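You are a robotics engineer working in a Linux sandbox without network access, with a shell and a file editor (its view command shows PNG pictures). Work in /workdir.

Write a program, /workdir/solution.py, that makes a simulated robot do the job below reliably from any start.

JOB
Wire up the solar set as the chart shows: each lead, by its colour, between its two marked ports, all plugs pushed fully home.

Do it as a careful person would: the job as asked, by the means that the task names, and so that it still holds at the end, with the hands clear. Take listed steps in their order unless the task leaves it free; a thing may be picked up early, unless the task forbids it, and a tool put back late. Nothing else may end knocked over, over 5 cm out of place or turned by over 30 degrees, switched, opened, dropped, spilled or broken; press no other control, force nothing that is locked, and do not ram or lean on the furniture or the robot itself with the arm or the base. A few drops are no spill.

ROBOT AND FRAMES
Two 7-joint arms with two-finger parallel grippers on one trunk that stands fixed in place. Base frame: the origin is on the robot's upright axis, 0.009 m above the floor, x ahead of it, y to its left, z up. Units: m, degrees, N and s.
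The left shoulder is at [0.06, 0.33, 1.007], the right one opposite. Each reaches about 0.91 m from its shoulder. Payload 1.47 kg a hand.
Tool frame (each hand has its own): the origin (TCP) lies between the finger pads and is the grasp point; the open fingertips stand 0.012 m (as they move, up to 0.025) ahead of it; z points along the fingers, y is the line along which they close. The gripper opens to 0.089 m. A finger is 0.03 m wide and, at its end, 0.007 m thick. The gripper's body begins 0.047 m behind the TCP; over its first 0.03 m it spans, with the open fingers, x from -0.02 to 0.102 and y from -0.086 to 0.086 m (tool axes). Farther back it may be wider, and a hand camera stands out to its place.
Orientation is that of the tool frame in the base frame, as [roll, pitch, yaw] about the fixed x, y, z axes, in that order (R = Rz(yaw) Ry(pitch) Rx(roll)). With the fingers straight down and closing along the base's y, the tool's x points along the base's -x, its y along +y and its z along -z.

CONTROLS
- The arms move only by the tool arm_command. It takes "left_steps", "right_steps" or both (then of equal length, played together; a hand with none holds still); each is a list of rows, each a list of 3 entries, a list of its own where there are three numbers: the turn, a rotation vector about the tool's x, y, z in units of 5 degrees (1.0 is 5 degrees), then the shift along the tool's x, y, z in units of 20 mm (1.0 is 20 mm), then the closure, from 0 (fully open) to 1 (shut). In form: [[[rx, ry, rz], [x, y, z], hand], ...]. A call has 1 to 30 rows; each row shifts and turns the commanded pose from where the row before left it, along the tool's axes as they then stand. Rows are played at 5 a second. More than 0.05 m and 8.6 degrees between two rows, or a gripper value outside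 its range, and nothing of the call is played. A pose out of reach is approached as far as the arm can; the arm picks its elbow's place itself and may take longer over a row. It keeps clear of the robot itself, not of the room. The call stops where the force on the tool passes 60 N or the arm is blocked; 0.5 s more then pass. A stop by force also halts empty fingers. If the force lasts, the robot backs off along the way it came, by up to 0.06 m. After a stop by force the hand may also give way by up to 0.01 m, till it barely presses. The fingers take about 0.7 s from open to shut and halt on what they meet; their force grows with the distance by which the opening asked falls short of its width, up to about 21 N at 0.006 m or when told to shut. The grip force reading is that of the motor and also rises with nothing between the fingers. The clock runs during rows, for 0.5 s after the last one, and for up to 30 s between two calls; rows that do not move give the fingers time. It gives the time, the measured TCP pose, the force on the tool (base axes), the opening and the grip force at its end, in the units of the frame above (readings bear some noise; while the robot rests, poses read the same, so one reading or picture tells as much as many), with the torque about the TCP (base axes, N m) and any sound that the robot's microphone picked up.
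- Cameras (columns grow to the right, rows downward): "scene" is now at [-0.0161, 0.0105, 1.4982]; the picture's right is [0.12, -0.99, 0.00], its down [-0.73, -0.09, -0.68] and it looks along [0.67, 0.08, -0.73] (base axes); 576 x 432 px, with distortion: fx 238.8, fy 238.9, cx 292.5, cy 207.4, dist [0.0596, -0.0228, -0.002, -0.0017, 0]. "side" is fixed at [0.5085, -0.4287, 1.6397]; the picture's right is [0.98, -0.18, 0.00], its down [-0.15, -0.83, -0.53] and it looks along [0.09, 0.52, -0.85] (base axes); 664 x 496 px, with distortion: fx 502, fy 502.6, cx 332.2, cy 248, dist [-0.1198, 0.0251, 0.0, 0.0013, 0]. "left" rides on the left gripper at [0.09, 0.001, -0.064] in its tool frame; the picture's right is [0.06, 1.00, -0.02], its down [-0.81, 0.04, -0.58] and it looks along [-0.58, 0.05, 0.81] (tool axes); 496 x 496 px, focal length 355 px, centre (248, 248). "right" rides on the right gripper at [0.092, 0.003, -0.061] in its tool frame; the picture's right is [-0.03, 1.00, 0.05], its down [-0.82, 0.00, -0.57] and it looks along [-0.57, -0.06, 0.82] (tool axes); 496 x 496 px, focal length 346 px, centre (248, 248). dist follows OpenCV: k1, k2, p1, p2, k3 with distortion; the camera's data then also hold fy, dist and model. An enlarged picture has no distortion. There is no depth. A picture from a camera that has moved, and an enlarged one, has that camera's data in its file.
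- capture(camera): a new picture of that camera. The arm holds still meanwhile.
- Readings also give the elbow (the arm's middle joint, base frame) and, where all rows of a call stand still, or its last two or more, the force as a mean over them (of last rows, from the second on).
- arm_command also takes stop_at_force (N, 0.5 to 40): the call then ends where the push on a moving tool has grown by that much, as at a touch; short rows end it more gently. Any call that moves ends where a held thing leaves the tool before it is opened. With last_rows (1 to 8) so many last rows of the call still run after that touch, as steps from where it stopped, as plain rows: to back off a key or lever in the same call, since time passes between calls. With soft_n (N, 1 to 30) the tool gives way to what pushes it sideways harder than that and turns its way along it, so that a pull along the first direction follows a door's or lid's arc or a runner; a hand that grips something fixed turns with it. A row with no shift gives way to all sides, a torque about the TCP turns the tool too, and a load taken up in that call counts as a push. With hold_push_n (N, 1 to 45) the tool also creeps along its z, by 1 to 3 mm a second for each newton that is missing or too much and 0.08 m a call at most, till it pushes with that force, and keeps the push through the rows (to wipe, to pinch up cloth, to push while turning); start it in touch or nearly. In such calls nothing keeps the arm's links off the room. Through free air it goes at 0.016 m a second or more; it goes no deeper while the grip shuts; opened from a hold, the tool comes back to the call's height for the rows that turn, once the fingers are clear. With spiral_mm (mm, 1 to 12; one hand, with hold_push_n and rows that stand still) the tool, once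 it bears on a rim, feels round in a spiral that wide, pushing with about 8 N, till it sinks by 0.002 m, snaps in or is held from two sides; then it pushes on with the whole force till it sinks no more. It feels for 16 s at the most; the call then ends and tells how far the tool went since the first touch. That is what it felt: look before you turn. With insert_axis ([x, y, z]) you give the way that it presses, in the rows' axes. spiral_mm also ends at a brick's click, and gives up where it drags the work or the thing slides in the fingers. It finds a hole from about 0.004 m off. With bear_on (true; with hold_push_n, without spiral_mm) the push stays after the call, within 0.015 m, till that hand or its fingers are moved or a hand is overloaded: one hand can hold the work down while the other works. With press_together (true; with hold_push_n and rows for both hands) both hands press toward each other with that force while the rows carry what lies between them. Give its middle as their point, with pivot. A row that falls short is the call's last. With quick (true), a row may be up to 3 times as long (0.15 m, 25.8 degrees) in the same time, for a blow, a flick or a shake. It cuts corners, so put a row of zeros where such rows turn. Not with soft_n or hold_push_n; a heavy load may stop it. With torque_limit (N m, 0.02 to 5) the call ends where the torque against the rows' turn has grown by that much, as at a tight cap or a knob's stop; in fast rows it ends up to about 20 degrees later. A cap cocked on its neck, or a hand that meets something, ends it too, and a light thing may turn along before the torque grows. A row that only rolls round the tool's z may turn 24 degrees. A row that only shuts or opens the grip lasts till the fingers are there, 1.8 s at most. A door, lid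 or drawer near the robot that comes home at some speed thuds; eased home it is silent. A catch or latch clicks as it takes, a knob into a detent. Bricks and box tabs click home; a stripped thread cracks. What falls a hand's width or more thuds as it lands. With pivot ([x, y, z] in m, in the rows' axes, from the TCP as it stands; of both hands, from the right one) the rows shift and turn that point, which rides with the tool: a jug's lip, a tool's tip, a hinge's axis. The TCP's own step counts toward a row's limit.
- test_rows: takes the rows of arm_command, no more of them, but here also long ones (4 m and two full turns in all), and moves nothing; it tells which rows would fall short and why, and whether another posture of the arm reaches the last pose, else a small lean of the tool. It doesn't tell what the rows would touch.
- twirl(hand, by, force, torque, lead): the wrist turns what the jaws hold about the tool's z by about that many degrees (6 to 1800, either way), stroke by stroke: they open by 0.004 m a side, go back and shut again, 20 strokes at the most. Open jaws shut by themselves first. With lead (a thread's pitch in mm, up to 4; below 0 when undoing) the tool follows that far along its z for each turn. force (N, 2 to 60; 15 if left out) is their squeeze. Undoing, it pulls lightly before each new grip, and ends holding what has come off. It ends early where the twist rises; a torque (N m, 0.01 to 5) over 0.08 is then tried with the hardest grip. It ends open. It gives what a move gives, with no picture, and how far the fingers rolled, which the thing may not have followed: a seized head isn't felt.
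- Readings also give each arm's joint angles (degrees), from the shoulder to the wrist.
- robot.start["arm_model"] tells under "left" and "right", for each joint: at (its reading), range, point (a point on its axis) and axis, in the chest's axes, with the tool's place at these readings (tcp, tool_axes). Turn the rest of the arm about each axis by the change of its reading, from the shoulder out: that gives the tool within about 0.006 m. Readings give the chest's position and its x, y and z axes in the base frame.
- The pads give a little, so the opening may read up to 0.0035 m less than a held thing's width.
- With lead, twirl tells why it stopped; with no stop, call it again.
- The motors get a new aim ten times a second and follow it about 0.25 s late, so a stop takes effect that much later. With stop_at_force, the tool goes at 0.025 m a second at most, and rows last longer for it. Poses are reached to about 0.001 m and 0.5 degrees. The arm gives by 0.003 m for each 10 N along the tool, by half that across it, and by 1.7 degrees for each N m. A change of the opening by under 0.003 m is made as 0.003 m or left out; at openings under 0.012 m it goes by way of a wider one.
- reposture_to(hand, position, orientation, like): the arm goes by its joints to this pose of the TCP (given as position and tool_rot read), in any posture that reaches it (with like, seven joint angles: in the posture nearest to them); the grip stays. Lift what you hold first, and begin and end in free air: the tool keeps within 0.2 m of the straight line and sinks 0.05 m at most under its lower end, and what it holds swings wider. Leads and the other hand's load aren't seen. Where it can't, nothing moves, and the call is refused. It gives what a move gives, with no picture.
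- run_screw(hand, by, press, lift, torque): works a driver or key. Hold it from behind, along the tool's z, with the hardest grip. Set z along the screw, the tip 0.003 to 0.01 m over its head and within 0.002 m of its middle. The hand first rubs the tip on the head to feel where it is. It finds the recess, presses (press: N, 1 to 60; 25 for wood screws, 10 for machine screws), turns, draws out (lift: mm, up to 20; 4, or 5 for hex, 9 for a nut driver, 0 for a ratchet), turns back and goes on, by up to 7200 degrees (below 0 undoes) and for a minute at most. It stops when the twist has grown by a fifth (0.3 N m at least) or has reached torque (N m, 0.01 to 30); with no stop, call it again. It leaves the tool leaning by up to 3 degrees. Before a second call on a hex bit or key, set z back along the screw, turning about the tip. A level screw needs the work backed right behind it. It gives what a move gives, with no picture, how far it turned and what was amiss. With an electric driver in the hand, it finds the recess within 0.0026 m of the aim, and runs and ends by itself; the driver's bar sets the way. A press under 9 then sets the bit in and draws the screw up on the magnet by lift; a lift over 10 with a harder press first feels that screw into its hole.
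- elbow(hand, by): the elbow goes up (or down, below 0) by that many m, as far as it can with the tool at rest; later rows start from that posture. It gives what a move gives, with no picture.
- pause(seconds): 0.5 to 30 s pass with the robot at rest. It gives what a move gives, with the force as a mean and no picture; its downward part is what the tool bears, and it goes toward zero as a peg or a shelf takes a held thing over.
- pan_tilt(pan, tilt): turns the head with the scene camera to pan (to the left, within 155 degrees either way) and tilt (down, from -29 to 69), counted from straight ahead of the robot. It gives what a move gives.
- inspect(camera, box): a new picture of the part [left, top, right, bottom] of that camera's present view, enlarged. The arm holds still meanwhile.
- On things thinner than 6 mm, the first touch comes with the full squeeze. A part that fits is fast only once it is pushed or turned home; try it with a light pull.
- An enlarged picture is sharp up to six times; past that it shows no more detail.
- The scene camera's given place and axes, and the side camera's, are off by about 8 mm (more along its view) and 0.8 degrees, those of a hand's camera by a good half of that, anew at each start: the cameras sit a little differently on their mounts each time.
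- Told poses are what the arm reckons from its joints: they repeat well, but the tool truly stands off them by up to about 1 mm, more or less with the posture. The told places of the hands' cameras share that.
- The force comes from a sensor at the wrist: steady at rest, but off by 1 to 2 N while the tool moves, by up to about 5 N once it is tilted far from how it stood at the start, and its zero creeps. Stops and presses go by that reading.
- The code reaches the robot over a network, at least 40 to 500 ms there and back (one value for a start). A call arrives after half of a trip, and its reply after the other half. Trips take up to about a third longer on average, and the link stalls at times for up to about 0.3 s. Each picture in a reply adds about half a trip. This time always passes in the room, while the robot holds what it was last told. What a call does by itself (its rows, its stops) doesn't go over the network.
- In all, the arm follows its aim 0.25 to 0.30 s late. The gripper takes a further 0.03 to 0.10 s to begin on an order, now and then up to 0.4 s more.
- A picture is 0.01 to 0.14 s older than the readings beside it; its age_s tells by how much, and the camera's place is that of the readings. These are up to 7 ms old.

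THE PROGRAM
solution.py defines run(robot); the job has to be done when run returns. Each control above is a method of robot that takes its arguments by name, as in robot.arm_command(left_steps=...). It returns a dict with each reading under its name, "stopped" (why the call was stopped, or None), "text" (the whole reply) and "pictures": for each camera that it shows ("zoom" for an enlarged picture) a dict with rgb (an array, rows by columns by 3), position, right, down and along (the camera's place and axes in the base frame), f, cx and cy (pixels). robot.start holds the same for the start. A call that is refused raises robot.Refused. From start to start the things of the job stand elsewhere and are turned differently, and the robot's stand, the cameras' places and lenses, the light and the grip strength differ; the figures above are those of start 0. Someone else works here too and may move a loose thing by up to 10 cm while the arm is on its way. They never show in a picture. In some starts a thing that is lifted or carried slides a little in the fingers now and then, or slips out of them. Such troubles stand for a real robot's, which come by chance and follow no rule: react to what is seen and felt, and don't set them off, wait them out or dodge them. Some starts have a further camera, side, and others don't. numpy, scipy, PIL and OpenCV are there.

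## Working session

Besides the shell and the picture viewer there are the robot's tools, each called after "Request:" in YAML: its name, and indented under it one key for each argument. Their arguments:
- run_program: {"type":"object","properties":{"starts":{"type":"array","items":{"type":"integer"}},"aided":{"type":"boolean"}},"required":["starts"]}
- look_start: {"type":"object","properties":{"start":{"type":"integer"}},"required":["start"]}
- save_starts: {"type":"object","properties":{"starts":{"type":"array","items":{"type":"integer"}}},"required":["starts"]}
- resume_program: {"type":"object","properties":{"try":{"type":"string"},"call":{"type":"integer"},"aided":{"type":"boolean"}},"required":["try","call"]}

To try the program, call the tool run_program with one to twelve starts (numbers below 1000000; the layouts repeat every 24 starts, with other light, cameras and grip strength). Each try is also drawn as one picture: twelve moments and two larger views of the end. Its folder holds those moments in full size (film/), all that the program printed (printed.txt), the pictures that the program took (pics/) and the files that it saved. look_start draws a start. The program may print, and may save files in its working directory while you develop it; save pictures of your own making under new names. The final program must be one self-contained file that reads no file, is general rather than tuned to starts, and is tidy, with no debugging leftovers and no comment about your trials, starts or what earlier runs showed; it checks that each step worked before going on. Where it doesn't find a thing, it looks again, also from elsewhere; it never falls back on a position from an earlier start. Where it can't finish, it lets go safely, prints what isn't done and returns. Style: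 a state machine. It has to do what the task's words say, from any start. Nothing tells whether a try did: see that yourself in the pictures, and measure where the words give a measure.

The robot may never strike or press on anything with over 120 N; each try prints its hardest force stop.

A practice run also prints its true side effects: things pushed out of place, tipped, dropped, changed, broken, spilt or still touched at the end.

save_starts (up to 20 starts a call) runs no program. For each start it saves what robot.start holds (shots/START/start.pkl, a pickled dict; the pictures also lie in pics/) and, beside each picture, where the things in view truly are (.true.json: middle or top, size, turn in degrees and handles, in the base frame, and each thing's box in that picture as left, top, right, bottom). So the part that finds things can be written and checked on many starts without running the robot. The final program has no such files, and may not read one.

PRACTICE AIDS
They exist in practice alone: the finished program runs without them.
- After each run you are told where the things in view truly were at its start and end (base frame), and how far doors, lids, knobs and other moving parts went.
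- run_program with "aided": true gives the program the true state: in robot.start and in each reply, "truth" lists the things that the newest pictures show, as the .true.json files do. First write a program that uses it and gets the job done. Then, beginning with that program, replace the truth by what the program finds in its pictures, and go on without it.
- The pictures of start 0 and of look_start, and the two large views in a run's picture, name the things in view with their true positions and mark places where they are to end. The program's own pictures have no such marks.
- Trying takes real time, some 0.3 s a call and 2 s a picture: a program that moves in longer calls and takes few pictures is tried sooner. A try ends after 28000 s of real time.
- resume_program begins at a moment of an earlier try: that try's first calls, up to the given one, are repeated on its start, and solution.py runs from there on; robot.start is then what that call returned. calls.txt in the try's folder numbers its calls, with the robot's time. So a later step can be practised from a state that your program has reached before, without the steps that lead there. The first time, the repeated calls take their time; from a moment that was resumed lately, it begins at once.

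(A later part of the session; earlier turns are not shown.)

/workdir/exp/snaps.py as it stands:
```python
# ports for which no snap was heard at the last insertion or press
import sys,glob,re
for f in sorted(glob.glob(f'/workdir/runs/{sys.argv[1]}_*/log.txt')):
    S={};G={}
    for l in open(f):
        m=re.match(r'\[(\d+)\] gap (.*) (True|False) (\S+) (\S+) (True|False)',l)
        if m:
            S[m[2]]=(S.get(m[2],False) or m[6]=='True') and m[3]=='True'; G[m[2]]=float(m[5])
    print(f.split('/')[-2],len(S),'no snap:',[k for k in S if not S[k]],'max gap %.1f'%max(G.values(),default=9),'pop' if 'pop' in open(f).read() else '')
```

Request:
run_program:
  starts: [97,101,103,104,82,108,86,112,113,114,116,85]

```text
start 97: the program ran to its end; ended at 1358 s after 1189 calls; force stops 0; side effects: none; picture: runs/047_start97/film.png
truly, at the start (base frame, m): yellow lead middle [0.599, 0.241, 0.751]; yellow plug middle [0.615, 0.375, 0.754], turned -36.0 degrees; yellow plug middle [0.64, 0.104, 0.754], turned -160.0 degrees; red lead middle [0.662, 0.143, 0.751]; red plug middle [0.716, 0.271, 0.754], turned -38.0 degrees; red plug middle [0.651, 0.006, 0.754], turned -162.0 degrees; blue lead middle [0.624, -0.083, 0.75]; blue plug middle [0.556, 0.194, 0.754], turned 14.0 degrees; blue plug middle [0.69, -0.361, 0.754], turned -167.0 degrees; green lead middle [0.607, -0.201, 0.752]; green plug middle [0.643, -0.013, 0.754], turned 12.0 degrees; green plug middle [0.604, -0.386, 0.754], turned -153.0 degrees; black lead middle [0.617, -0.282, 0.751]; black plug middle [0.658, -0.143, 0.753], turned -24.0 degrees; black plug middle [0.643, -0.418, 0.752], turned -155.0 degrees
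truly, at the end (base frame, m): yellow lead middle [0.623, 0.251, 0.78]; yellow plug middle [0.695, 0.322, 0.786], turned -89.0 degrees; yellow plug middle [0.696, 0.181, 0.787], turned -89.0 degrees; red lead middle [0.624, 0.086, 0.777]; red plug middle [0.697, 0.124, 0.786], turned -89.0 degrees; red plug middle [0.7, 0.026, 0.786], turned -89.0 degrees; blue lead middle [0.602, -0.229, 0.763]; blue plug middle [0.701, -0.023, 0.786], turned -89.0 degrees; blue plug middle [0.707, -0.433, 0.786], turned -89.0 degrees; green lead middle [0.621, -0.199, 0.766]; green plug middle [0.702, -0.073, 0.786], turned -89.0 degrees; green plug middle [0.705, -0.323, 0.786], turned -89.0 degrees; black lead middle [0.622, -0.178, 0.777]; black plug middle [0.703, -0.122, 0.786], turned -90.0 degrees; black plug middle [0.7, -0.223, 0.787], turned -89.0 degrees

start 101: the program ran to its end; ended at 1655 s after 1241 calls; force stops 0; side effects: none; picture: runs/047_start101/film.png
truly, at the start (base frame, m): yellow lead middle [0.743, -0.105, 0.737]; yellow plug middle [0.851, -0.008, 0.738], turned -49.0 degrees; yellow plug middle [0.642, -0.208, 0.738], turned 138.0 degrees; red lead middle [0.702, -0.158, 0.738]; red plug middle [0.765, -0.03, 0.738], turned -21.0 degrees; red plug middle [0.641, -0.285, 0.738], turned 143.0 degrees; blue lead middle [0.6, -0.327, 0.735]; blue plug middle [0.679, -0.081, 0.738], turned -42.0 degrees; blue plug middle [0.493, -0.57, 0.738], turned 132.0 degrees; green lead middle [0.403, -0.484, 0.735]; green plug middle [0.553, -0.367, 0.738], turned -61.0 degrees; green plug middle [0.34, -0.657, 0.738], turned 176.0 degrees; black lead middle [0.405, -0.563, 0.735]; black plug middle [0.485, -0.456, 0.736],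 turned -51.0 degrees; black plug middle [0.441, -0.676, 0.737], turned -134.0 degrees
truly, at the end (base frame, m): yellow lead middle [0.736, -0.114, 0.763]; yellow plug middle [0.837, -0.093, 0.769], turned -125.0 degrees; yellow plug middle [0.754, -0.208, 0.77], turned -127.0 degrees; red lead middle [0.632, -0.255, 0.759]; red plug middle [0.722, -0.254, 0.769], turned -125.0 degrees; red plug middle [0.667, -0.337, 0.769], turned -125.0 degrees; blue lead middle [0.463, -0.483, 0.754]; blue plug middle [0.639, -0.377, 0.769], turned -124.0 degrees; blue plug middle [0.404, -0.712, 0.77], turned -125.0 degrees; green lead middle [0.47, -0.471, 0.754]; green plug middle [0.612, -0.417, 0.769], turned -124.0 degrees; green plug middle [0.467, -0.622, 0.769], turned -125.0 degrees; black lead middle [0.484, -0.454, 0.757]; black plug middle [0.584, -0.456, 0.769], turned -125.0 degrees; black plug middle [0.517, -0.534, 0.775], turned -125.0 degrees

start 103: the program ran to its end; ended at 1180 s after 943 calls; force stops 0; side effects: none; picture: runs/047_start103/film.png
truly, at the start (base frame, m): yellow lead middle [0.675, 0.204, 0.749]; yellow plug middle [0.683, 0.341, 0.751], turned -27.0 degrees; yellow plug middle [0.661, 0.072, 0.751], turned 137.0 degrees; red lead middle [0.645, 0.322, 0.748]; red plug middle [0.638, 0.467, 0.751], turned 3.0 degrees; red plug middle [0.652, 0.177, 0.751], turned -177.0 degrees; blue lead middle [0.56, 0.033, 0.748]; blue plug middle [0.614, 0.312, 0.751], turned -16.0 degrees; blue plug middle [0.523, -0.248, 0.751], turned 179.0 degrees; green lead middle [0.61, -0.135, 0.748]; green plug middle [0.637, 0.045, 0.751], turned -58.0 degrees; green plug middle [0.588, -0.332, 0.751], turned 166.0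 degrees; black lead middle [0.629, -0.244, 0.748]; black plug middle [0.681, -0.106, 0.75], turned -33.0 degrees; black plug middle [0.623, -0.39, 0.75], turned -176.0 degrees
truly, at the end (base frame, m): yellow lead middle [0.619, 0.339, 0.773]; yellow plug middle [0.691, 0.411, 0.783], turned -89.0 degrees; yellow plug middle [0.691, 0.27, 0.784], turned -90.0 degrees; red lead middle [0.615, 0.169, 0.775]; red plug middle [0.691, 0.213, 0.784], turned -89.0 degrees; red plug middle [0.694, 0.116, 0.783], turned -89.0 degrees; blue lead middle [0.602, -0.133, 0.762]; blue plug middle [0.694, 0.066, 0.784], turned -89.0 degrees; blue plug middle [0.697, -0.343, 0.784], turned -90.0 degrees; green lead middle [0.613, -0.117, 0.764]; green plug middle [0.695, 0.017, 0.784], turned -90.0 degrees; green plug middle [0.696, -0.233, 0.784], turned -89.0 degrees; black lead middle [0.619, -0.095, 0.767]; black plug middle [0.695, -0.033, 0.784], turned -88.0 degrees; black plug middle [0.694, -0.134, 0.782], turned -87.0 degrees

start 104: the program ran to its end; ended at 1406 s after 949 calls; force stops 0; side effects: none; picture: runs/047_start104/film.png
truly, at the start (base frame, m): yellow lead middle [0.574, -0.258, 0.74]; yellow plug middle [0.592, -0.119, 0.743], turned -2.0 degrees; yellow plug middle [0.497, -0.346, 0.743], turned 111.0 degrees; red lead middle [0.602, -0.31, 0.74]; red plug middle [0.712, -0.215, 0.743], turned -45.0 degrees; red plug middle [0.484, -0.396, 0.743], turned 125.0 degrees; blue lead middle [0.385, -0.405, 0.739]; blue plug middle [0.566, -0.184, 0.743], turned -39.0 degrees; blue plug middle [0.191, -0.615, 0.743], turned 138.0 degrees; green lead middle [0.303, -0.582, 0.74]; green plug middle [0.437, -0.436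, 0.743], turned -34.0 degrees; green plug middle [0.139, -0.695, 0.743], turned 117.0 degrees; black lead middle [0.371, -0.596, 0.739]; black plug middle [0.466, -0.485, 0.741], turned -35.0 degrees; black plug middle [0.269, -0.701, 0.741], turned 144.0 degrees
truly, at the end (base frame, m): yellow lead middle [0.666, -0.183, 0.767]; yellow plug middle [0.762, -0.181, 0.776], turned -130.0 degrees; yellow plug middle [0.671, -0.288, 0.776], turned -130.0 degrees; red lead middle [0.547, -0.315, 0.765]; red plug middle [0.634, -0.333, 0.776], turned -130.0 degrees; red plug middle [0.573, -0.406, 0.776], turned -130.0 degrees; blue lead middle [0.331, -0.536, 0.752]; blue plug middle [0.541, -0.445, 0.776], turned -130.0 degrees; blue plug middle [0.276, -0.759, 0.776], turned -130.0 degrees; green lead middle [0.362, -0.527, 0.757]; green plug middle [0.508, -0.484, 0.776], turned -129.0 degrees; green plug middle [0.347, -0.674, 0.776], turned -130.0 degrees; black lead middle [0.377, -0.513, 0.768]; black plug middle [0.476, -0.522, 0.776], turned -131.0 degrees; black plug middle [0.408, -0.595, 0.778], turned -129.0 degrees

start 82: the program ran to its end; ended at 2404 s after 2110 calls; force stops 0; side effects: none; picture: runs/047_start82/film.png
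truly, at the start (base frame, m): yellow lead middle [0.575, 0.143, 0.75]; yellow plug middle [0.567, 0.287, 0.752], turned 4.0 degrees; yellow plug middle [0.584, -0.002, 0.752], turned -177.0 degrees; red lead middle [0.677, 0.119, 0.75]; red plug middle [0.701, 0.253, 0.752], turned -20.0 degrees; red plug middle [0.678, -0.02, 0.752], turned 179.0 degrees; blue lead middle [0.585, -0.081, 0.749]; blue plug middle [0.624, 0.201, 0.752], turned -8.0 degrees; blue plug middle [0.542, -0.363, 0.752], turned 172.0 degrees; green lead middle [0.617, -0.305, 0.749]; green plug middle [0.692, -0.124, 0.752], turned -32.0 degrees; green plug middle [0.561, -0.49, 0.752], turned 177.0 degrees; black lead middle [0.609, -0.32, 0.751]; black plug middle [0.585, -0.175, 0.751], turned 2.0 degrees; black plug middle [0.631, -0.454, 0.751], turned 152.0 degrees
truly, at the end (base frame, m): yellow lead middle [0.642, 0.226, 0.776]; yellow plug middle [0.719, 0.289, 0.784], turned -94.0 degrees; yellow plug middle [0.707, 0.148, 0.784], turned -95.0 degrees; red lead middle [0.626, 0.057, 0.775]; red plug middle [0.703, 0.092, 0.784], turned -95.0 degrees; red plug middle [0.698, -0.008, 0.784], turned -94.0 degrees; blue lead middle [0.578, -0.253, 0.761]; blue plug middle [0.695, -0.056, 0.784], turned -93.0 degrees; blue plug middle [0.665, -0.464, 0.784], turned -94.0 degrees; green lead middle [0.6, -0.222, 0.771]; green plug middle [0.692, -0.104, 0.784], turned -75.0 degrees; green plug middle [0.673, -0.354, 0.784], turned -39.0 degrees; black lead middle [0.611, -0.215, 0.769]; black plug middle [0.688, -0.153, 0.784], turned -94.0 degrees; black plug middle [0.677, -0.255, 0.784], turned -94.0 degrees
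solution.py:2128: RuntimeWarning: invalid value encountered in arccos
  DBG.log('drag', colour, bool(errand.plug), grip.raised, bench.in_row_measures(point), bench.in_row_measures(point + shift), 'turn %.0f skew %.0f tilt %.0f crowd %.0f' % (turn, skew, np.degrees(np.arccos(-grip.axes[2, 2])), grip.crowd))  # DBG

start 108: the program ran to its end; ended at 1121 s after 988 calls; force stops 0; side effects: none; picture: runs/047_start108/film.png
truly, at the start (base frame, m): yellow lead middle [0.621, 0.075, 0.743]; yellow plug middle [0.645, 0.214, 0.745], turned 2.0 degrees; yellow plug middle [0.608, -0.068, 0.747], turned 178.0 degrees; red lead middle [0.662, 0.075, 0.743]; red plug middle [0.709, 0.212, 0.745], turned -16.0 degrees; red plug middle [0.626, -0.066, 0.745], turned 170.0 degrees; blue lead middle [0.597, -0.109, 0.742]; blue plug middle [0.566, 0.174, 0.745], turned 4.0 degrees; blue plug middle [0.613, -0.395, 0.745], turned -177.0 degrees; green lead middle [0.587, -0.359, 0.742]; green plug middle [0.599, -0.16, 0.745], turned -6.0 degrees; green plug middle [0.527, -0.544, 0.745], turned 141.0 degrees; black lead middle [0.632, -0.399, 0.742]; black plug middle [0.655, -0.251, 0.744], turned -9.0 degrees; black plug middle [0.609, -0.548, 0.744], turned 171.0 degrees
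truly, at the end (base frame, m): yellow lead middle [0.656, 0.145, 0.769]; yellow plug middle [0.738, 0.2, 0.779], turned -98.0 degrees; yellow plug middle [0.717, 0.062, 0.779], turned -98.0 degrees; red lead middle [0.625, -0.025, 0.769]; red plug middle [0.708, 0.003, 0.778], turned -98.0 degrees; red plug middle [0.695, -0.09, 0.779], turned -98.0 degrees; blue lead middle [0.561, -0.323, 0.758]; blue plug middle [0.687, -0.14, 0.779], turned -98.0 degrees; blue plug middle [0.627, -0.546, 0.779], turned -100.0 degrees; green lead middle [0.577, -0.305, 0.762]; green plug middle [0.68, -0.191, 0.779], turned -98.0 degrees; green plug middle [0.643, -0.437, 0.779], turned -99.0 degrees; black lead middle [0.585, -0.282, 0.763]; black plug middle [0.672, -0.241, 0.779], turned -99.0 degrees; black plug middle [0.654, -0.338, 0.78], turned -98.0 degrees

start 86: the program ran to its end; ended at 1571 s after 1086 calls; force stops 0; side effects: none; picture: runs/047_start86/film.png
truly, at the start (base frame, m): yellow lead middle [0.511, 0.449, 0.741]; yellow plug middle [0.433, 0.571, 0.744], turned 22.0 degrees; yellow plug middle [0.576, 0.326, 0.744], turned 177.0 degrees; red lead middle [0.595, 0.422, 0.741]; red plug middle [0.568, 0.565, 0.744], turned 11.0 degrees; red plug middle [0.623, 0.278, 0.744], turned -170.0 degrees; blue lead middle [0.618, 0.195, 0.741]; blue plug middle [0.596, 0.48, 0.745], turned 3.0 degrees; blue plug middle [0.642, -0.09, 0.744], turned -175.0 degrees; green lead middle [0.632, 0.011, 0.743]; green plug middle [0.591, 0.169, 0.744], turned 61.0 degrees; green plug middle [0.6, -0.171, 0.744], turned -165.0 degrees; black lead middle [0.664, 0.062, 0.741]; black plug middle [0.639, 0.208, 0.743], turned 14.0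 degrees; black plug middle [0.707, -0.076, 0.742], turned -151.0 degrees
truly, at the end (base frame, m): yellow lead middle [0.587, 0.511, 0.769]; yellow plug middle [0.62, 0.568, 0.777], turned -81.0 degrees; yellow plug middle [0.64, 0.429, 0.777], turned -83.0 degrees; red lead middle [0.579, 0.319, 0.767]; red plug middle [0.65, 0.371, 0.777], turned -81.0 degrees; red plug middle [0.665, 0.278, 0.777], turned -81.0 degrees; blue lead middle [0.602, 0.012, 0.753]; blue plug middle [0.672, 0.228, 0.777], turned -81.0 degrees; blue plug middle [0.734, -0.178, 0.777], turned -81.0 degrees; green lead middle [0.618, 0.045, 0.755]; green plug middle [0.68, 0.177, 0.778], turned -81.0 degrees; green plug middle [0.717, -0.07, 0.776], turned -81.0 degrees; black lead middle [0.617, 0.06, 0.768]; black plug middle [0.688, 0.126, 0.777], turned -81.0 degrees; black plug middle [0.701, 0.029, 0.777], turned -80.0 degrees

start 112: the program ran to its end; ended at 1966 s after 1657 calls; force stops 0; side effects: none; picture: runs/047_start112/film.png
truly, at the start (base frame, m): yellow lead middle [0.684, 0.126, 0.741]; yellow plug middle [0.699, 0.27, 0.744], turned -6.0 degrees; yellow plug middle [0.669, -0.019, 0.744], turned 174.0 degrees; red lead middle [0.585, 0.079, 0.743]; red plug middle [0.655, 0.19, 0.744], turned -48.0 degrees; red plug middle [0.577, -0.059, 0.744], turned -171.0 degrees; blue lead middle [0.614, -0.011, 0.741]; blue plug middle [0.556, 0.262, 0.744], turned 27.0 degrees; blue plug middle [0.592, -0.286, 0.744], turned 160.0 degrees; green lead middle [0.529, -0.308, 0.741]; green plug middle [0.575, -0.113, 0.744], turned -13.0 degrees; green plug middle [0.483, -0.503, 0.744], turned 167.0 degrees; black lead middle [0.637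, -0.257, 0.741]; black plug middle [0.657, -0.109, 0.742], turned -13.0 degrees; black plug middle [0.617, -0.4, 0.743], turned 146.0 degrees
truly, at the end (base frame, m): yellow lead middle [0.64, 0.185, 0.773]; yellow plug middle [0.713, 0.273, 0.777], turned -93.0 degrees; yellow plug middle [0.697, 0.133, 0.777], turned -94.0 degrees; red lead middle [0.613, 0.038, 0.764]; red plug middle [0.692, 0.075, 0.778], turned 2.0 degrees; red plug middle [0.684, -0.019, 0.777], turned -95.0 degrees; blue lead middle [0.559, -0.255, 0.754]; blue plug middle [0.679, -0.07, 0.777], turned -96.0 degrees; blue plug middle [0.637, -0.478, 0.777], turned -96.0 degrees; green lead middle [0.58, -0.251, 0.757]; green plug middle [0.673, -0.12, 0.777], turned -94.0 degrees; green plug middle [0.648, -0.368, 0.776], turned -97.0 degrees; black lead middle [0.585, -0.23, 0.786]; black plug middle [0.668, -0.17, 0.777], turned -96.0 degrees; black plug middle [0.653, -0.268, 0.78], turned -96.0 degrees

start 113: the program ran to its end; ended at 1146 s after 961 calls; force stops 0; side effects: none; picture: runs/047_start113/film.png
truly, at the start (base frame, m): yellow lead middle [0.566, 0.349, 0.744]; yellow plug middle [0.622, 0.481, 0.747], turned -30.0 degrees; yellow plug middle [0.559, 0.207, 0.747], turned -167.0 degrees; red lead middle [0.621, 0.299, 0.744]; red plug middle [0.677, 0.432, 0.747], turned -27.0 degrees; red plug middle [0.582, 0.159, 0.747], turned 167.0 degrees; blue lead middle [0.664, -0.05, 0.744]; blue plug middle [0.656, 0.229, 0.747], turned 3.0 degrees; blue plug middle [0.574, -0.286, 0.747], turned 121.0 degrees; green lead middle [0.641, -0.168, 0.743]; green plug middle [0.566, 0.009, 0.747], turned 36.0 degrees; green plug middle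 [0.681, -0.362, 0.747], turned -168.0 degrees; black lead middle [0.65, -0.087, 0.745]; black plug middle [0.708, 0.049, 0.745], turned -16.0 degrees; black plug middle [0.584, -0.216, 0.746], turned -180.0 degrees
truly, at the end (base frame, m): yellow lead middle [0.653, 0.381, 0.772]; yellow plug middle [0.73, 0.445, 0.78], turned -93.0 degrees; yellow plug middle [0.722, 0.304, 0.78], turned -93.0 degrees; red lead middle [0.639, 0.208, 0.771]; red plug middle [0.719, 0.246, 0.78], turned -93.0 degrees; red plug middle [0.714, 0.151, 0.779], turned -93.0 degrees; blue lead middle [0.603, -0.095, 0.758]; blue plug middle [0.712, 0.1, 0.779], turned -93.0 degrees; blue plug middle [0.689, -0.309, 0.78], turned -94.0 degrees; green lead middle [0.617, -0.075, 0.763]; green plug middle [0.709, 0.05, 0.78], turned -93.0 degrees; green plug middle [0.695, -0.199, 0.779], turned -93.0 degrees; black lead middle [0.623, -0.04, 0.764]; black plug middle [0.706, 0.0, 0.779], turned -93.0 degrees; black plug middle [0.693, -0.099, 0.784], turned -92.0 degrees

start 114: the program ran to its end; ended at 129 s after 158 calls; force stops 0; side effects: none; picture: runs/047_start114/film.png
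truly, at the start (base frame, m): yellow lead middle [0.607, -0.201, 0.751]; yellow plug middle [0.715, -0.104, 0.753], turned -47.0 degrees; yellow plug middle [0.489, -0.284, 0.753], turned 118.0 degrees; red lead middle [0.626, -0.26, 0.751]; red plug middle [0.735, -0.2, 0.753], turned -20.0 degrees; red plug middle [0.497, -0.312, 0.753], turned 121.0 degrees; blue lead middle [0.462, -0.492, 0.75]; blue plug middle [0.659, -0.285, 0.753], turned -44.0 degrees; blue plug middle [0.263, -0.697, 0.753], turned 136.0 degrees; green lead middle [0.274, -0.493, 0.75]; green plug middle [0.405, -0.354, 0.753], turned -75.0 degrees; green plug middle [0.133, -0.629, 0.753], turned 114.0 degrees; black lead middle [0.4, -0.522, 0.75]; black plug middle [0.495, -0.41, 0.752], turned -29.0 degrees; black plug middle [0.286, -0.617, 0.752], turned 130.0 degrees
truly, at the end (base frame, m): yellow lead middle [0.607, -0.201, 0.751]; yellow plug middle [0.715, -0.104, 0.753], turned -47.0 degrees; yellow plug middle [0.489, -0.284, 0.753], turned 118.0 degrees; red lead middle [0.626, -0.26, 0.751]; red plug middle [0.735, -0.2, 0.753], turned -20.0 degrees; red plug middle [0.497, -0.312, 0.753], turned 121.0 degrees; blue lead middle [0.462, -0.492, 0.75]; blue plug middle [0.659, -0.285, 0.753], turned -44.0 degrees; blue plug middle [0.263, -0.697, 0.753], turned 136.0 degrees; green lead middle [0.274, -0.493, 0.75]; green plug middle [0.405, -0.354, 0.753], turned -75.0 degrees; green plug middle [0.133, -0.629, 0.753], turned 114.0 degrees; black lead middle [0.4, -0.522, 0.75]; black plug middle [0.495, -0.41, 0.752], turned -29.0 degrees; black plug middle [0.286, -0.617, 0.752], turned 130.0 degrees
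Giving up: no port could be measured.
Not done: no plug is home in SOLAR PANEL OUT, CHARGE CONTROLLER SOLAR, CHARGE CONTROLLER BATTERY, HOUSE BATTERY CHARGE, HOUSE BATTERY FAN, HOUSE BATTERY LAMP, HOUSE BATTERY USB, WEATHER RADIO POWER, CAMP LANTERN POWER, CABIN FAN POWER

start 116: the program ran to its end; ended at 1431 s after 1320 calls; force stops 0; side effects: none; picture: runs/047_start116/film.png
truly, at the start (base frame, m): yellow lead middle [0.576, 0.387, 0.747]; yellow plug middle [0.587, 0.531, 0.749], turned -5.0 degrees; yellow plug middle [0.566, 0.254, 0.75], turned -168.0 degrees; red lead middle [0.618, 0.42, 0.744]; red plug middle [0.677, 0.542, 0.747], turned -28.0 degrees; red plug middle [0.643, 0.289, 0.747], turned -153.0 degrees; blue lead middle [0.628, 0.053, 0.744]; blue plug middle [0.601, 0.297, 0.747], turned 61.0 degrees; blue plug middle [0.702, -0.205, 0.747], turned -152.0 degrees; green lead middle [0.568, -0.018, 0.744]; green plug middle [0.576, 0.171, 0.747], turned -43.0 degrees; green plug middle [0.573, -0.217, 0.747], turned 167.0 degrees; black lead middle [0.684, 0.007, 0.745]; black plug middle [0.636, 0.142, 0.746], turned 55.0 degrees; black plug middle [0.721, -0.137, 0.746], turned -165.0 degrees
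truly, at the end (base frame, m): yellow lead middle [0.622, 0.468, 0.764]; yellow plug middle [0.683, 0.54, 0.781], turned -85.0 degrees; yellow plug middle [0.694, 0.401, 0.781], turned -87.0 degrees; red lead middle [0.624, 0.295, 0.769]; red plug middle [0.699, 0.34, 0.781], turned -85.0 degrees; red plug middle [0.706, 0.248, 0.781], turned -85.0 degrees; blue lead middle [0.624, -0.014, 0.756]; blue plug middle [0.71, 0.197, 0.781], turned -85.0 degrees; blue plug middle [0.742, -0.213, 0.781], turned -86.0 degrees; green lead middle [0.64, 0.008, 0.766]; green plug middle [0.714, 0.145, 0.781], turned -86.0 degrees; green plug middle [0.734, -0.103, 0.781], turned -85.0 degrees; black lead middle [0.642, 0.043, 0.771]; black plug middle [0.718, 0.093, 0.781], turned -85.0 degrees; black plug middle [0.722, -0.004, 0.783], turned -85.0 degrees

start 85: the program ran to its end; ended at 1349 s after 986 calls; force stops 0; side effects: none; picture: runs/047_start85/film.png
truly, at the start (base frame, m): yellow lead middle [0.655, 0.239, 0.734]; yellow plug middle [0.736, 0.345, 0.737], turned -62.0 degrees; yellow plug middle [0.635, 0.107, 0.736], turned -171.0 degrees; red lead middle [0.68, 0.134, 0.734]; red plug middle [0.718, 0.268, 0.736], turned -30.0 degrees; red plug middle [0.7, -0.006, 0.736], turned -157.0 degrees; blue lead middle [0.59, -0.08, 0.735]; blue plug middle [0.591, 0.194, 0.736], turned -9.0 degrees; blue plug middle [0.528, -0.342, 0.736], turned 157.0 degrees; green lead middle [0.588, -0.172, 0.734]; green plug middle [0.629, 0.015, 0.737], turned -41.0 degrees; green plug middle [0.58, -0.364, 0.736], turned 170.0 degrees; black lead middle [0.636, -0.248, 0.733]; black plug middle [0.692, -0.116, 0.735], turned -20.0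 degrees; black plug middle [0.628, -0.382, 0.735], turned -161.0 degrees
truly, at the end (base frame, m): yellow lead middle [0.668, 0.289, 0.758]; yellow plug middle [0.748, 0.357, 0.768], turned -97.0 degrees; yellow plug middle [0.729, 0.216, 0.768], turned -96.0 degrees; red lead middle [0.686, 0.157, 0.769]; red plug middle [0.722, 0.162, 0.768], turned -100.0 degrees; red plug middle [0.713, 0.062, 0.768], turned -98.0 degrees; blue lead middle [0.581, -0.176, 0.745]; blue plug middle [0.707, 0.014, 0.768], turned -97.0 degrees; blue plug middle [0.657, -0.392, 0.768], turned -97.0 degrees; green lead middle [0.606, -0.158, 0.748]; green plug middle [0.702, -0.034, 0.768], turned -96.0 degrees; green plug middle [0.671, -0.283, 0.768], turned -97.0 degrees; black lead middle [0.61, -0.13, 0.761]; black plug middle [0.696, -0.082, 0.768], turned -97.0 degrees; black plug middle [0.68, -0.184, 0.768], turned -95.0 degrees
```

```bash
cd /workdir && cp -r src src_047; python3 tale.py 047; python3 exp/snaps.py 047; grep -l BUG runs/047*/log.txt; cut -c1-200 runs/047_start114/log.txt
```

```text
101: 0dsol.P 1drad.bla 2Tusb rim 3Trad 4Tlam 5Tlan 6dfan2.blu 7Tfan 8Tbat 9Tcha 10Tout 11dfan2.blu 12Tfan2 13dsol.yel 14Tsol PRESS PRESS PRESS!home 16Trad {heard: pop}!along 17Trad
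103: 0Tfan2 1dsol.P 2Tout 3Tsol 4dcha.P 5Tcha 6Trad rim 7Tusb 8Tlan 9Tlam 10Tfan 11Tbat!room 12dbat.red 13Tbat {m}
104: 0dusb.bla 1dbat.red 2Tout 3dbat.red 4Tcha {m} 5Tusb 6Tbat 7Trad!room 8drad.P 9Trad 10Tlam 11Tlan!room 12dlan.P 13Tlan 14Tfan2 15Tfan 16Tsol
108: 0dusb.bla 1drad.bla 2Trad 3Tusb 4Tcha!room 5dcha.red 6Tcha {m} 7Tbat 8Tout 9Tsol!room 10dsol.P^ 11Tsol 12Tlan 13Tlam 14Tfan2 15Tfan {m}
112: 0drad.bla 1dout.yel 2Tout 3Tsol 4Tcha 5Tbat!along 6Tbat!room 7Trad 8Tbat!room 9dbat.red!along 10Tusb!room 11dusb.P 12Tusb 13Tlam 14Tlan 15Tbat!room 16Tfan2!down 17dbat.red!along 18Tfan 19dfan2.P!along 20dfan2.blu!down 21dfan2.blu {heard: pop} 22Tbat!room 23Tfan2!room 24dbat.red 25Tbat rim3 PRESS PRESS PRESS!home 26Tbat 27Tfan2!room 28dfan2.blu!along PRESS 30Trad!width 31Trad 32Tfan2!room 33dfan2.P 34Tfan2
113: 0dlan.gre 1dusb.bla 2Tusb 3Trad rim2 4dsol.yel 5Tlam {m}!into 6Tlan 7Tlam 8Tfan2 9Tfan 10Tcha 11Tbat 12Tout 13Tsol
114: !measure_row CABIN FAN POWER!measure_row CAMP LANTERN POWER!measure_row WEATHER RADIO POWER!measure_row HOUSE BATTERY USB!measure_row SOLAR PANEL OUT!measure_row CHARGE CONTROLLER SOLAR!measure_row CHARGE CONTROLLER BATTERY!measure_row HOUSE BATTERY CHARGE!no port could be measured 
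116: 0Tlam 1drad.bla 2dbat.red 3dusb.P 4dfan.blu 5Trad 6Tusb 7Tlan 8Tfan2 9Tfan 10Tcha 11Tbat 12Tout 13Tsol rim PRESS PRESS {m} PRESS!home 14Tsol rim PRESS {m} PRESS PRESS PRESS {m}
82: 0drad.bla 1dlam.gre 2dbat.red 3drad.P 4Tcha 5Tbat 6Tout 7Tsol 8Tusb!room 9Trad 10Tusb!room 11dusb.P^ 12Tusb!room 13dusb.P^ 14Tusb!gone 15Tusb!room 16dusb.bla 17dlam.gre 18Tusb rim5!into 19Tusb rim3!into 20Tusb rim5!into 21Tusb rim3!into 22dusb.P 23Tusb rim5!into 24Tusb rim3!into 25Tlan 26Tusb rim2 27Tlam 28Tfan2 29Tfan!sit 30Tfan PRESS PRESS PRESS
85: 0dcha.red 1dusb.bla 2Tusb 3Tout 4Trad!room 5Tsol!room 6Tcha 7Trad!room 8Tbat 9Tsol 10Trad!room 11drad.bla 12Trad 13Tlam 14Tlan 15Tfan2 16Tfan {m}
86: 0Tsol 1dfan.blu 2dusb.P 3drad.bla 4Hout!along 5dout.yel!along 6dout.yel!along 7dout.yel 8Trad 9Tusb 10Tcha 11Tbat 12Tlan 13Tout 14dlam.P^ 15Tlam 16Tfan 17dfan2.P 18Tfan2
97: 0dlam.P 1dfan2.blu 2dbat.red 3Trad rim5!into 4Tusb!room 5Trad 6Tusb!room 7dusb.P 8Tusb 9Tlam 10Tlan 11Tfan2 12Tfan 13Tout 14Tsol!room 15dsol.P^ 16Tcha 17Tbat 18Tsol rim3 PRESS
047_start101 10 no snap: [] max gap 0.3 pop
047_start103 10 no snap: [] max gap 0.3 
047_start104 10 no snap: [] max gap 0.3 
047_start108 10 no snap: [] max gap 0.4 
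047_start112 10 no snap: [] max gap 0.6 pop
047_start113 10 no snap: [] max gap 0.3 
047_start114 0 no snap: [] max gap 9.0 
047_start116 10 no snap: [] max gap 0.3 
047_start82 10 no snap: [] max gap 0.6 
047_start85 10 no snap: [] max gap 0.2 
047_start86 10 no snap: [] max gap 0.4 
047_start97 10 no snap: [] max gap 0.3 
[0] >> find_ports 
[6] not all ports are in view
[6] not all ports are in view
[6] not all ports are in view
[19] port ('SOLAR PANEL', 'OUT', 'round') 0.519 -0.3822 0.0 1.7022 0.8462
[19] port ('CHARGE CONTROLLER', 'SOLAR', 'round') 0.686 -0.2388 -0.0012 1.6588 0.8043
[19] port ('CHARGE CONTROLLER', 'BATTERY', 'round') 0.6284 -0.18 -0.0006 1.5101 0.7814
[19] port ('HOUSE BATTERY', 'CHARGE', 'round') 0.6182 -0.0822 0.0006 1.4822 0.8678
[19] port ('HOUSE BATTERY', 'FAN', 'round') 0.5161 -0.0312 0.0006 1.6445 0.7832
[19] port ('HOUSE BATTERY', 'LAMP', 'round') 0.5834 0.0198 0.0006 1.5876 0.9599
[19] port ('HOUSE BATTERY', 'USB', 'usb_a') 0.6405 0.0702 0.0006 1.6514 0.7298
[19] port ('WEATHER RADIO', 'POWER', 'usb_c') 0.8196 0.171 -0.0012 1.5899 0.9899
[19] port ('CAMP LANTERN', 'POWER', 'round') 0.8027 0.2718 0.0 1.6009 1.3009
[19] port ('CABIN FAN', 'POWER', 'round') 1.0433 0.3828 0.0 1.6079 1.3262
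[19] >> read_chart 
[26] chart [0 1 2 3 4 9 5 8 6 7] [0 1 2 3 4] [1.7  1.59 1.77 1.46 1.57 1.66 1.57 1.63 1.63 1.55] [1.53 0.71 0.88 0.37 0.66 0.73 0.47 0.74 0.62 0.77] [0.69 0.79 0.95 0.84 0.81] [0.15 0.05 0.1  0.27 0.1
[26] >> measure_row 
[34] not sighted SOLAR PANEL OUT (0, 55, 0, 0.3, 14, -20)
[37] not sighted SOLAR PANEL OUT (0, 55, 0, 0.3, -14, -20)
[40] not sighted SOLAR PANEL OUT (20, 55, 0, 0.34, 0, -20)
[43] SETBACK measure_row CABIN FAN POWER
[46] not sighted SOLAR PANEL OUT (0, 55, 0, 0.3, 14, -20)
[49] not sighted SOLAR PANEL OUT (0, 55, 0, 0.3, -14, -20)
[51] not sighted SOLAR PANEL OUT (20, 55, 0, 0.34, 0, -20)
[54] SETBACK measure_row CAMP LANTERN POWER
[57] not sighted SOLAR PANEL OUT (0, 55, 0, 0.3, 14, -20)
[60] not sighted SOLAR PANEL OUT (0, 55, 0, 0.3, -14, -20)
[63] not sighted SOLAR PANEL OUT (20, 55, 0, 0.34, 0, -20)
[66] SETBACK measure_row WEATHER RADIO POWER
[69] not sighted SOLAR PANEL OUT (0, 55, 0, 0.3, 14, -20)
[72] not sighted SOLAR PANEL OUT (0, 55, 0, 0.3, -14, -20)
[75] not sighted SOLAR PANEL OUT (20, 55, 0, 0.34, 0, -20)
[78] SETBACK measure_row HOUSE BATTERY USB
[80] not sighted SOLAR PANEL OUT (0, 55, 0, 0.3, 14, -20)
[84] not sighted SOLAR PANEL OUT (0, 55, 0, 0.3, -14, -20)
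[86] not sighted SOLAR PANEL OUT (20, 55, 0, 0.34, 0, -20)
[89] SETBACK measure_row SOLAR PANEL OUT
[92] not sighted SOLAR PANEL OUT (0, 55, 0, 0.3, 14, -20)
[95] not sighted SOLAR PANEL OUT (0, 55, 0, 0.3, -14, -20)
[98] not sighted SOLAR PANEL OUT (20, 55, 0, 0.34, 0, -20)
[100] SETBACK measure_row CHARGE CONTROLLER SOLAR
[104] not sighted SOLAR PANEL OUT (0, 55, 0, 0.3, 14, -20)
[106] not sighted SOLAR PANEL OUT (0, 55, 0, 0.3, -14, -20)
[109] not sighted SOLAR PANEL OUT (20, 55, 0, 0.34, 0, -20)
[112] not sighted SOLAR PANEL OUT (-20, 55, 0, 0.34, 0, -20)
[112] SETBACK measure_row CHARGE CONTROLLER BATTERY
[115] not sighted SOLAR PANEL OUT (0, 55, 0, 0.3, 14, -20)
[118] not sighted SOLAR PANEL OUT (0, 55, 0, 0.3, -14, -20)
[121] not sighted SOLAR PANEL OUT (20, 55, 0, 0.34, 0, -20)
[124] SETBACK measure_row HOUSE BATTERY CHARGE
[124] SETBACK no port could be measured 
[124] >> finish 
[129] END [0, 0, 0, 0, 0, 0, 0, 0, 0, 0] [0, 0, 0, 0, 0, 0, 0, 0, 0, 0] 20.2011
```

```bash
cd /workdir && ls && ls runs | tail -15 && cat runs/047_start114/printed.txt | cut -c1-220 | head -60
```

```text
at.py
build.sh
dev.py
ed.py
exp
final.sh
forces.sh
mont.py
pics
pics.py
rep.sh
resume.sh
runs
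seg.sh
shots
solution.py
src
src_032
src_037
src_043
src_045
src_046
src_047
start0
story.py
tale.py
v
zooms.py
046_start95
046_start98
046_start99
047_start101
047_start103
047_start104
047_start108
047_start112
047_start113
047_start114
047_start116
047_start82
047_start85
047_start86
047_start97
Giving up: no port could be measured.
Not done: no plug is home in SOLAR PANEL OUT, CHARGE CONTROLLER SOLAR, CHARGE CONTROLLER BATTERY, HOUSE BATTERY CHARGE, HOUSE BATTERY FAN, HOUSE BATTERY LAMP, HOUSE BATTERY USB, WEATHER RADIO POWER, CAMP LANTERN POWER, C
```

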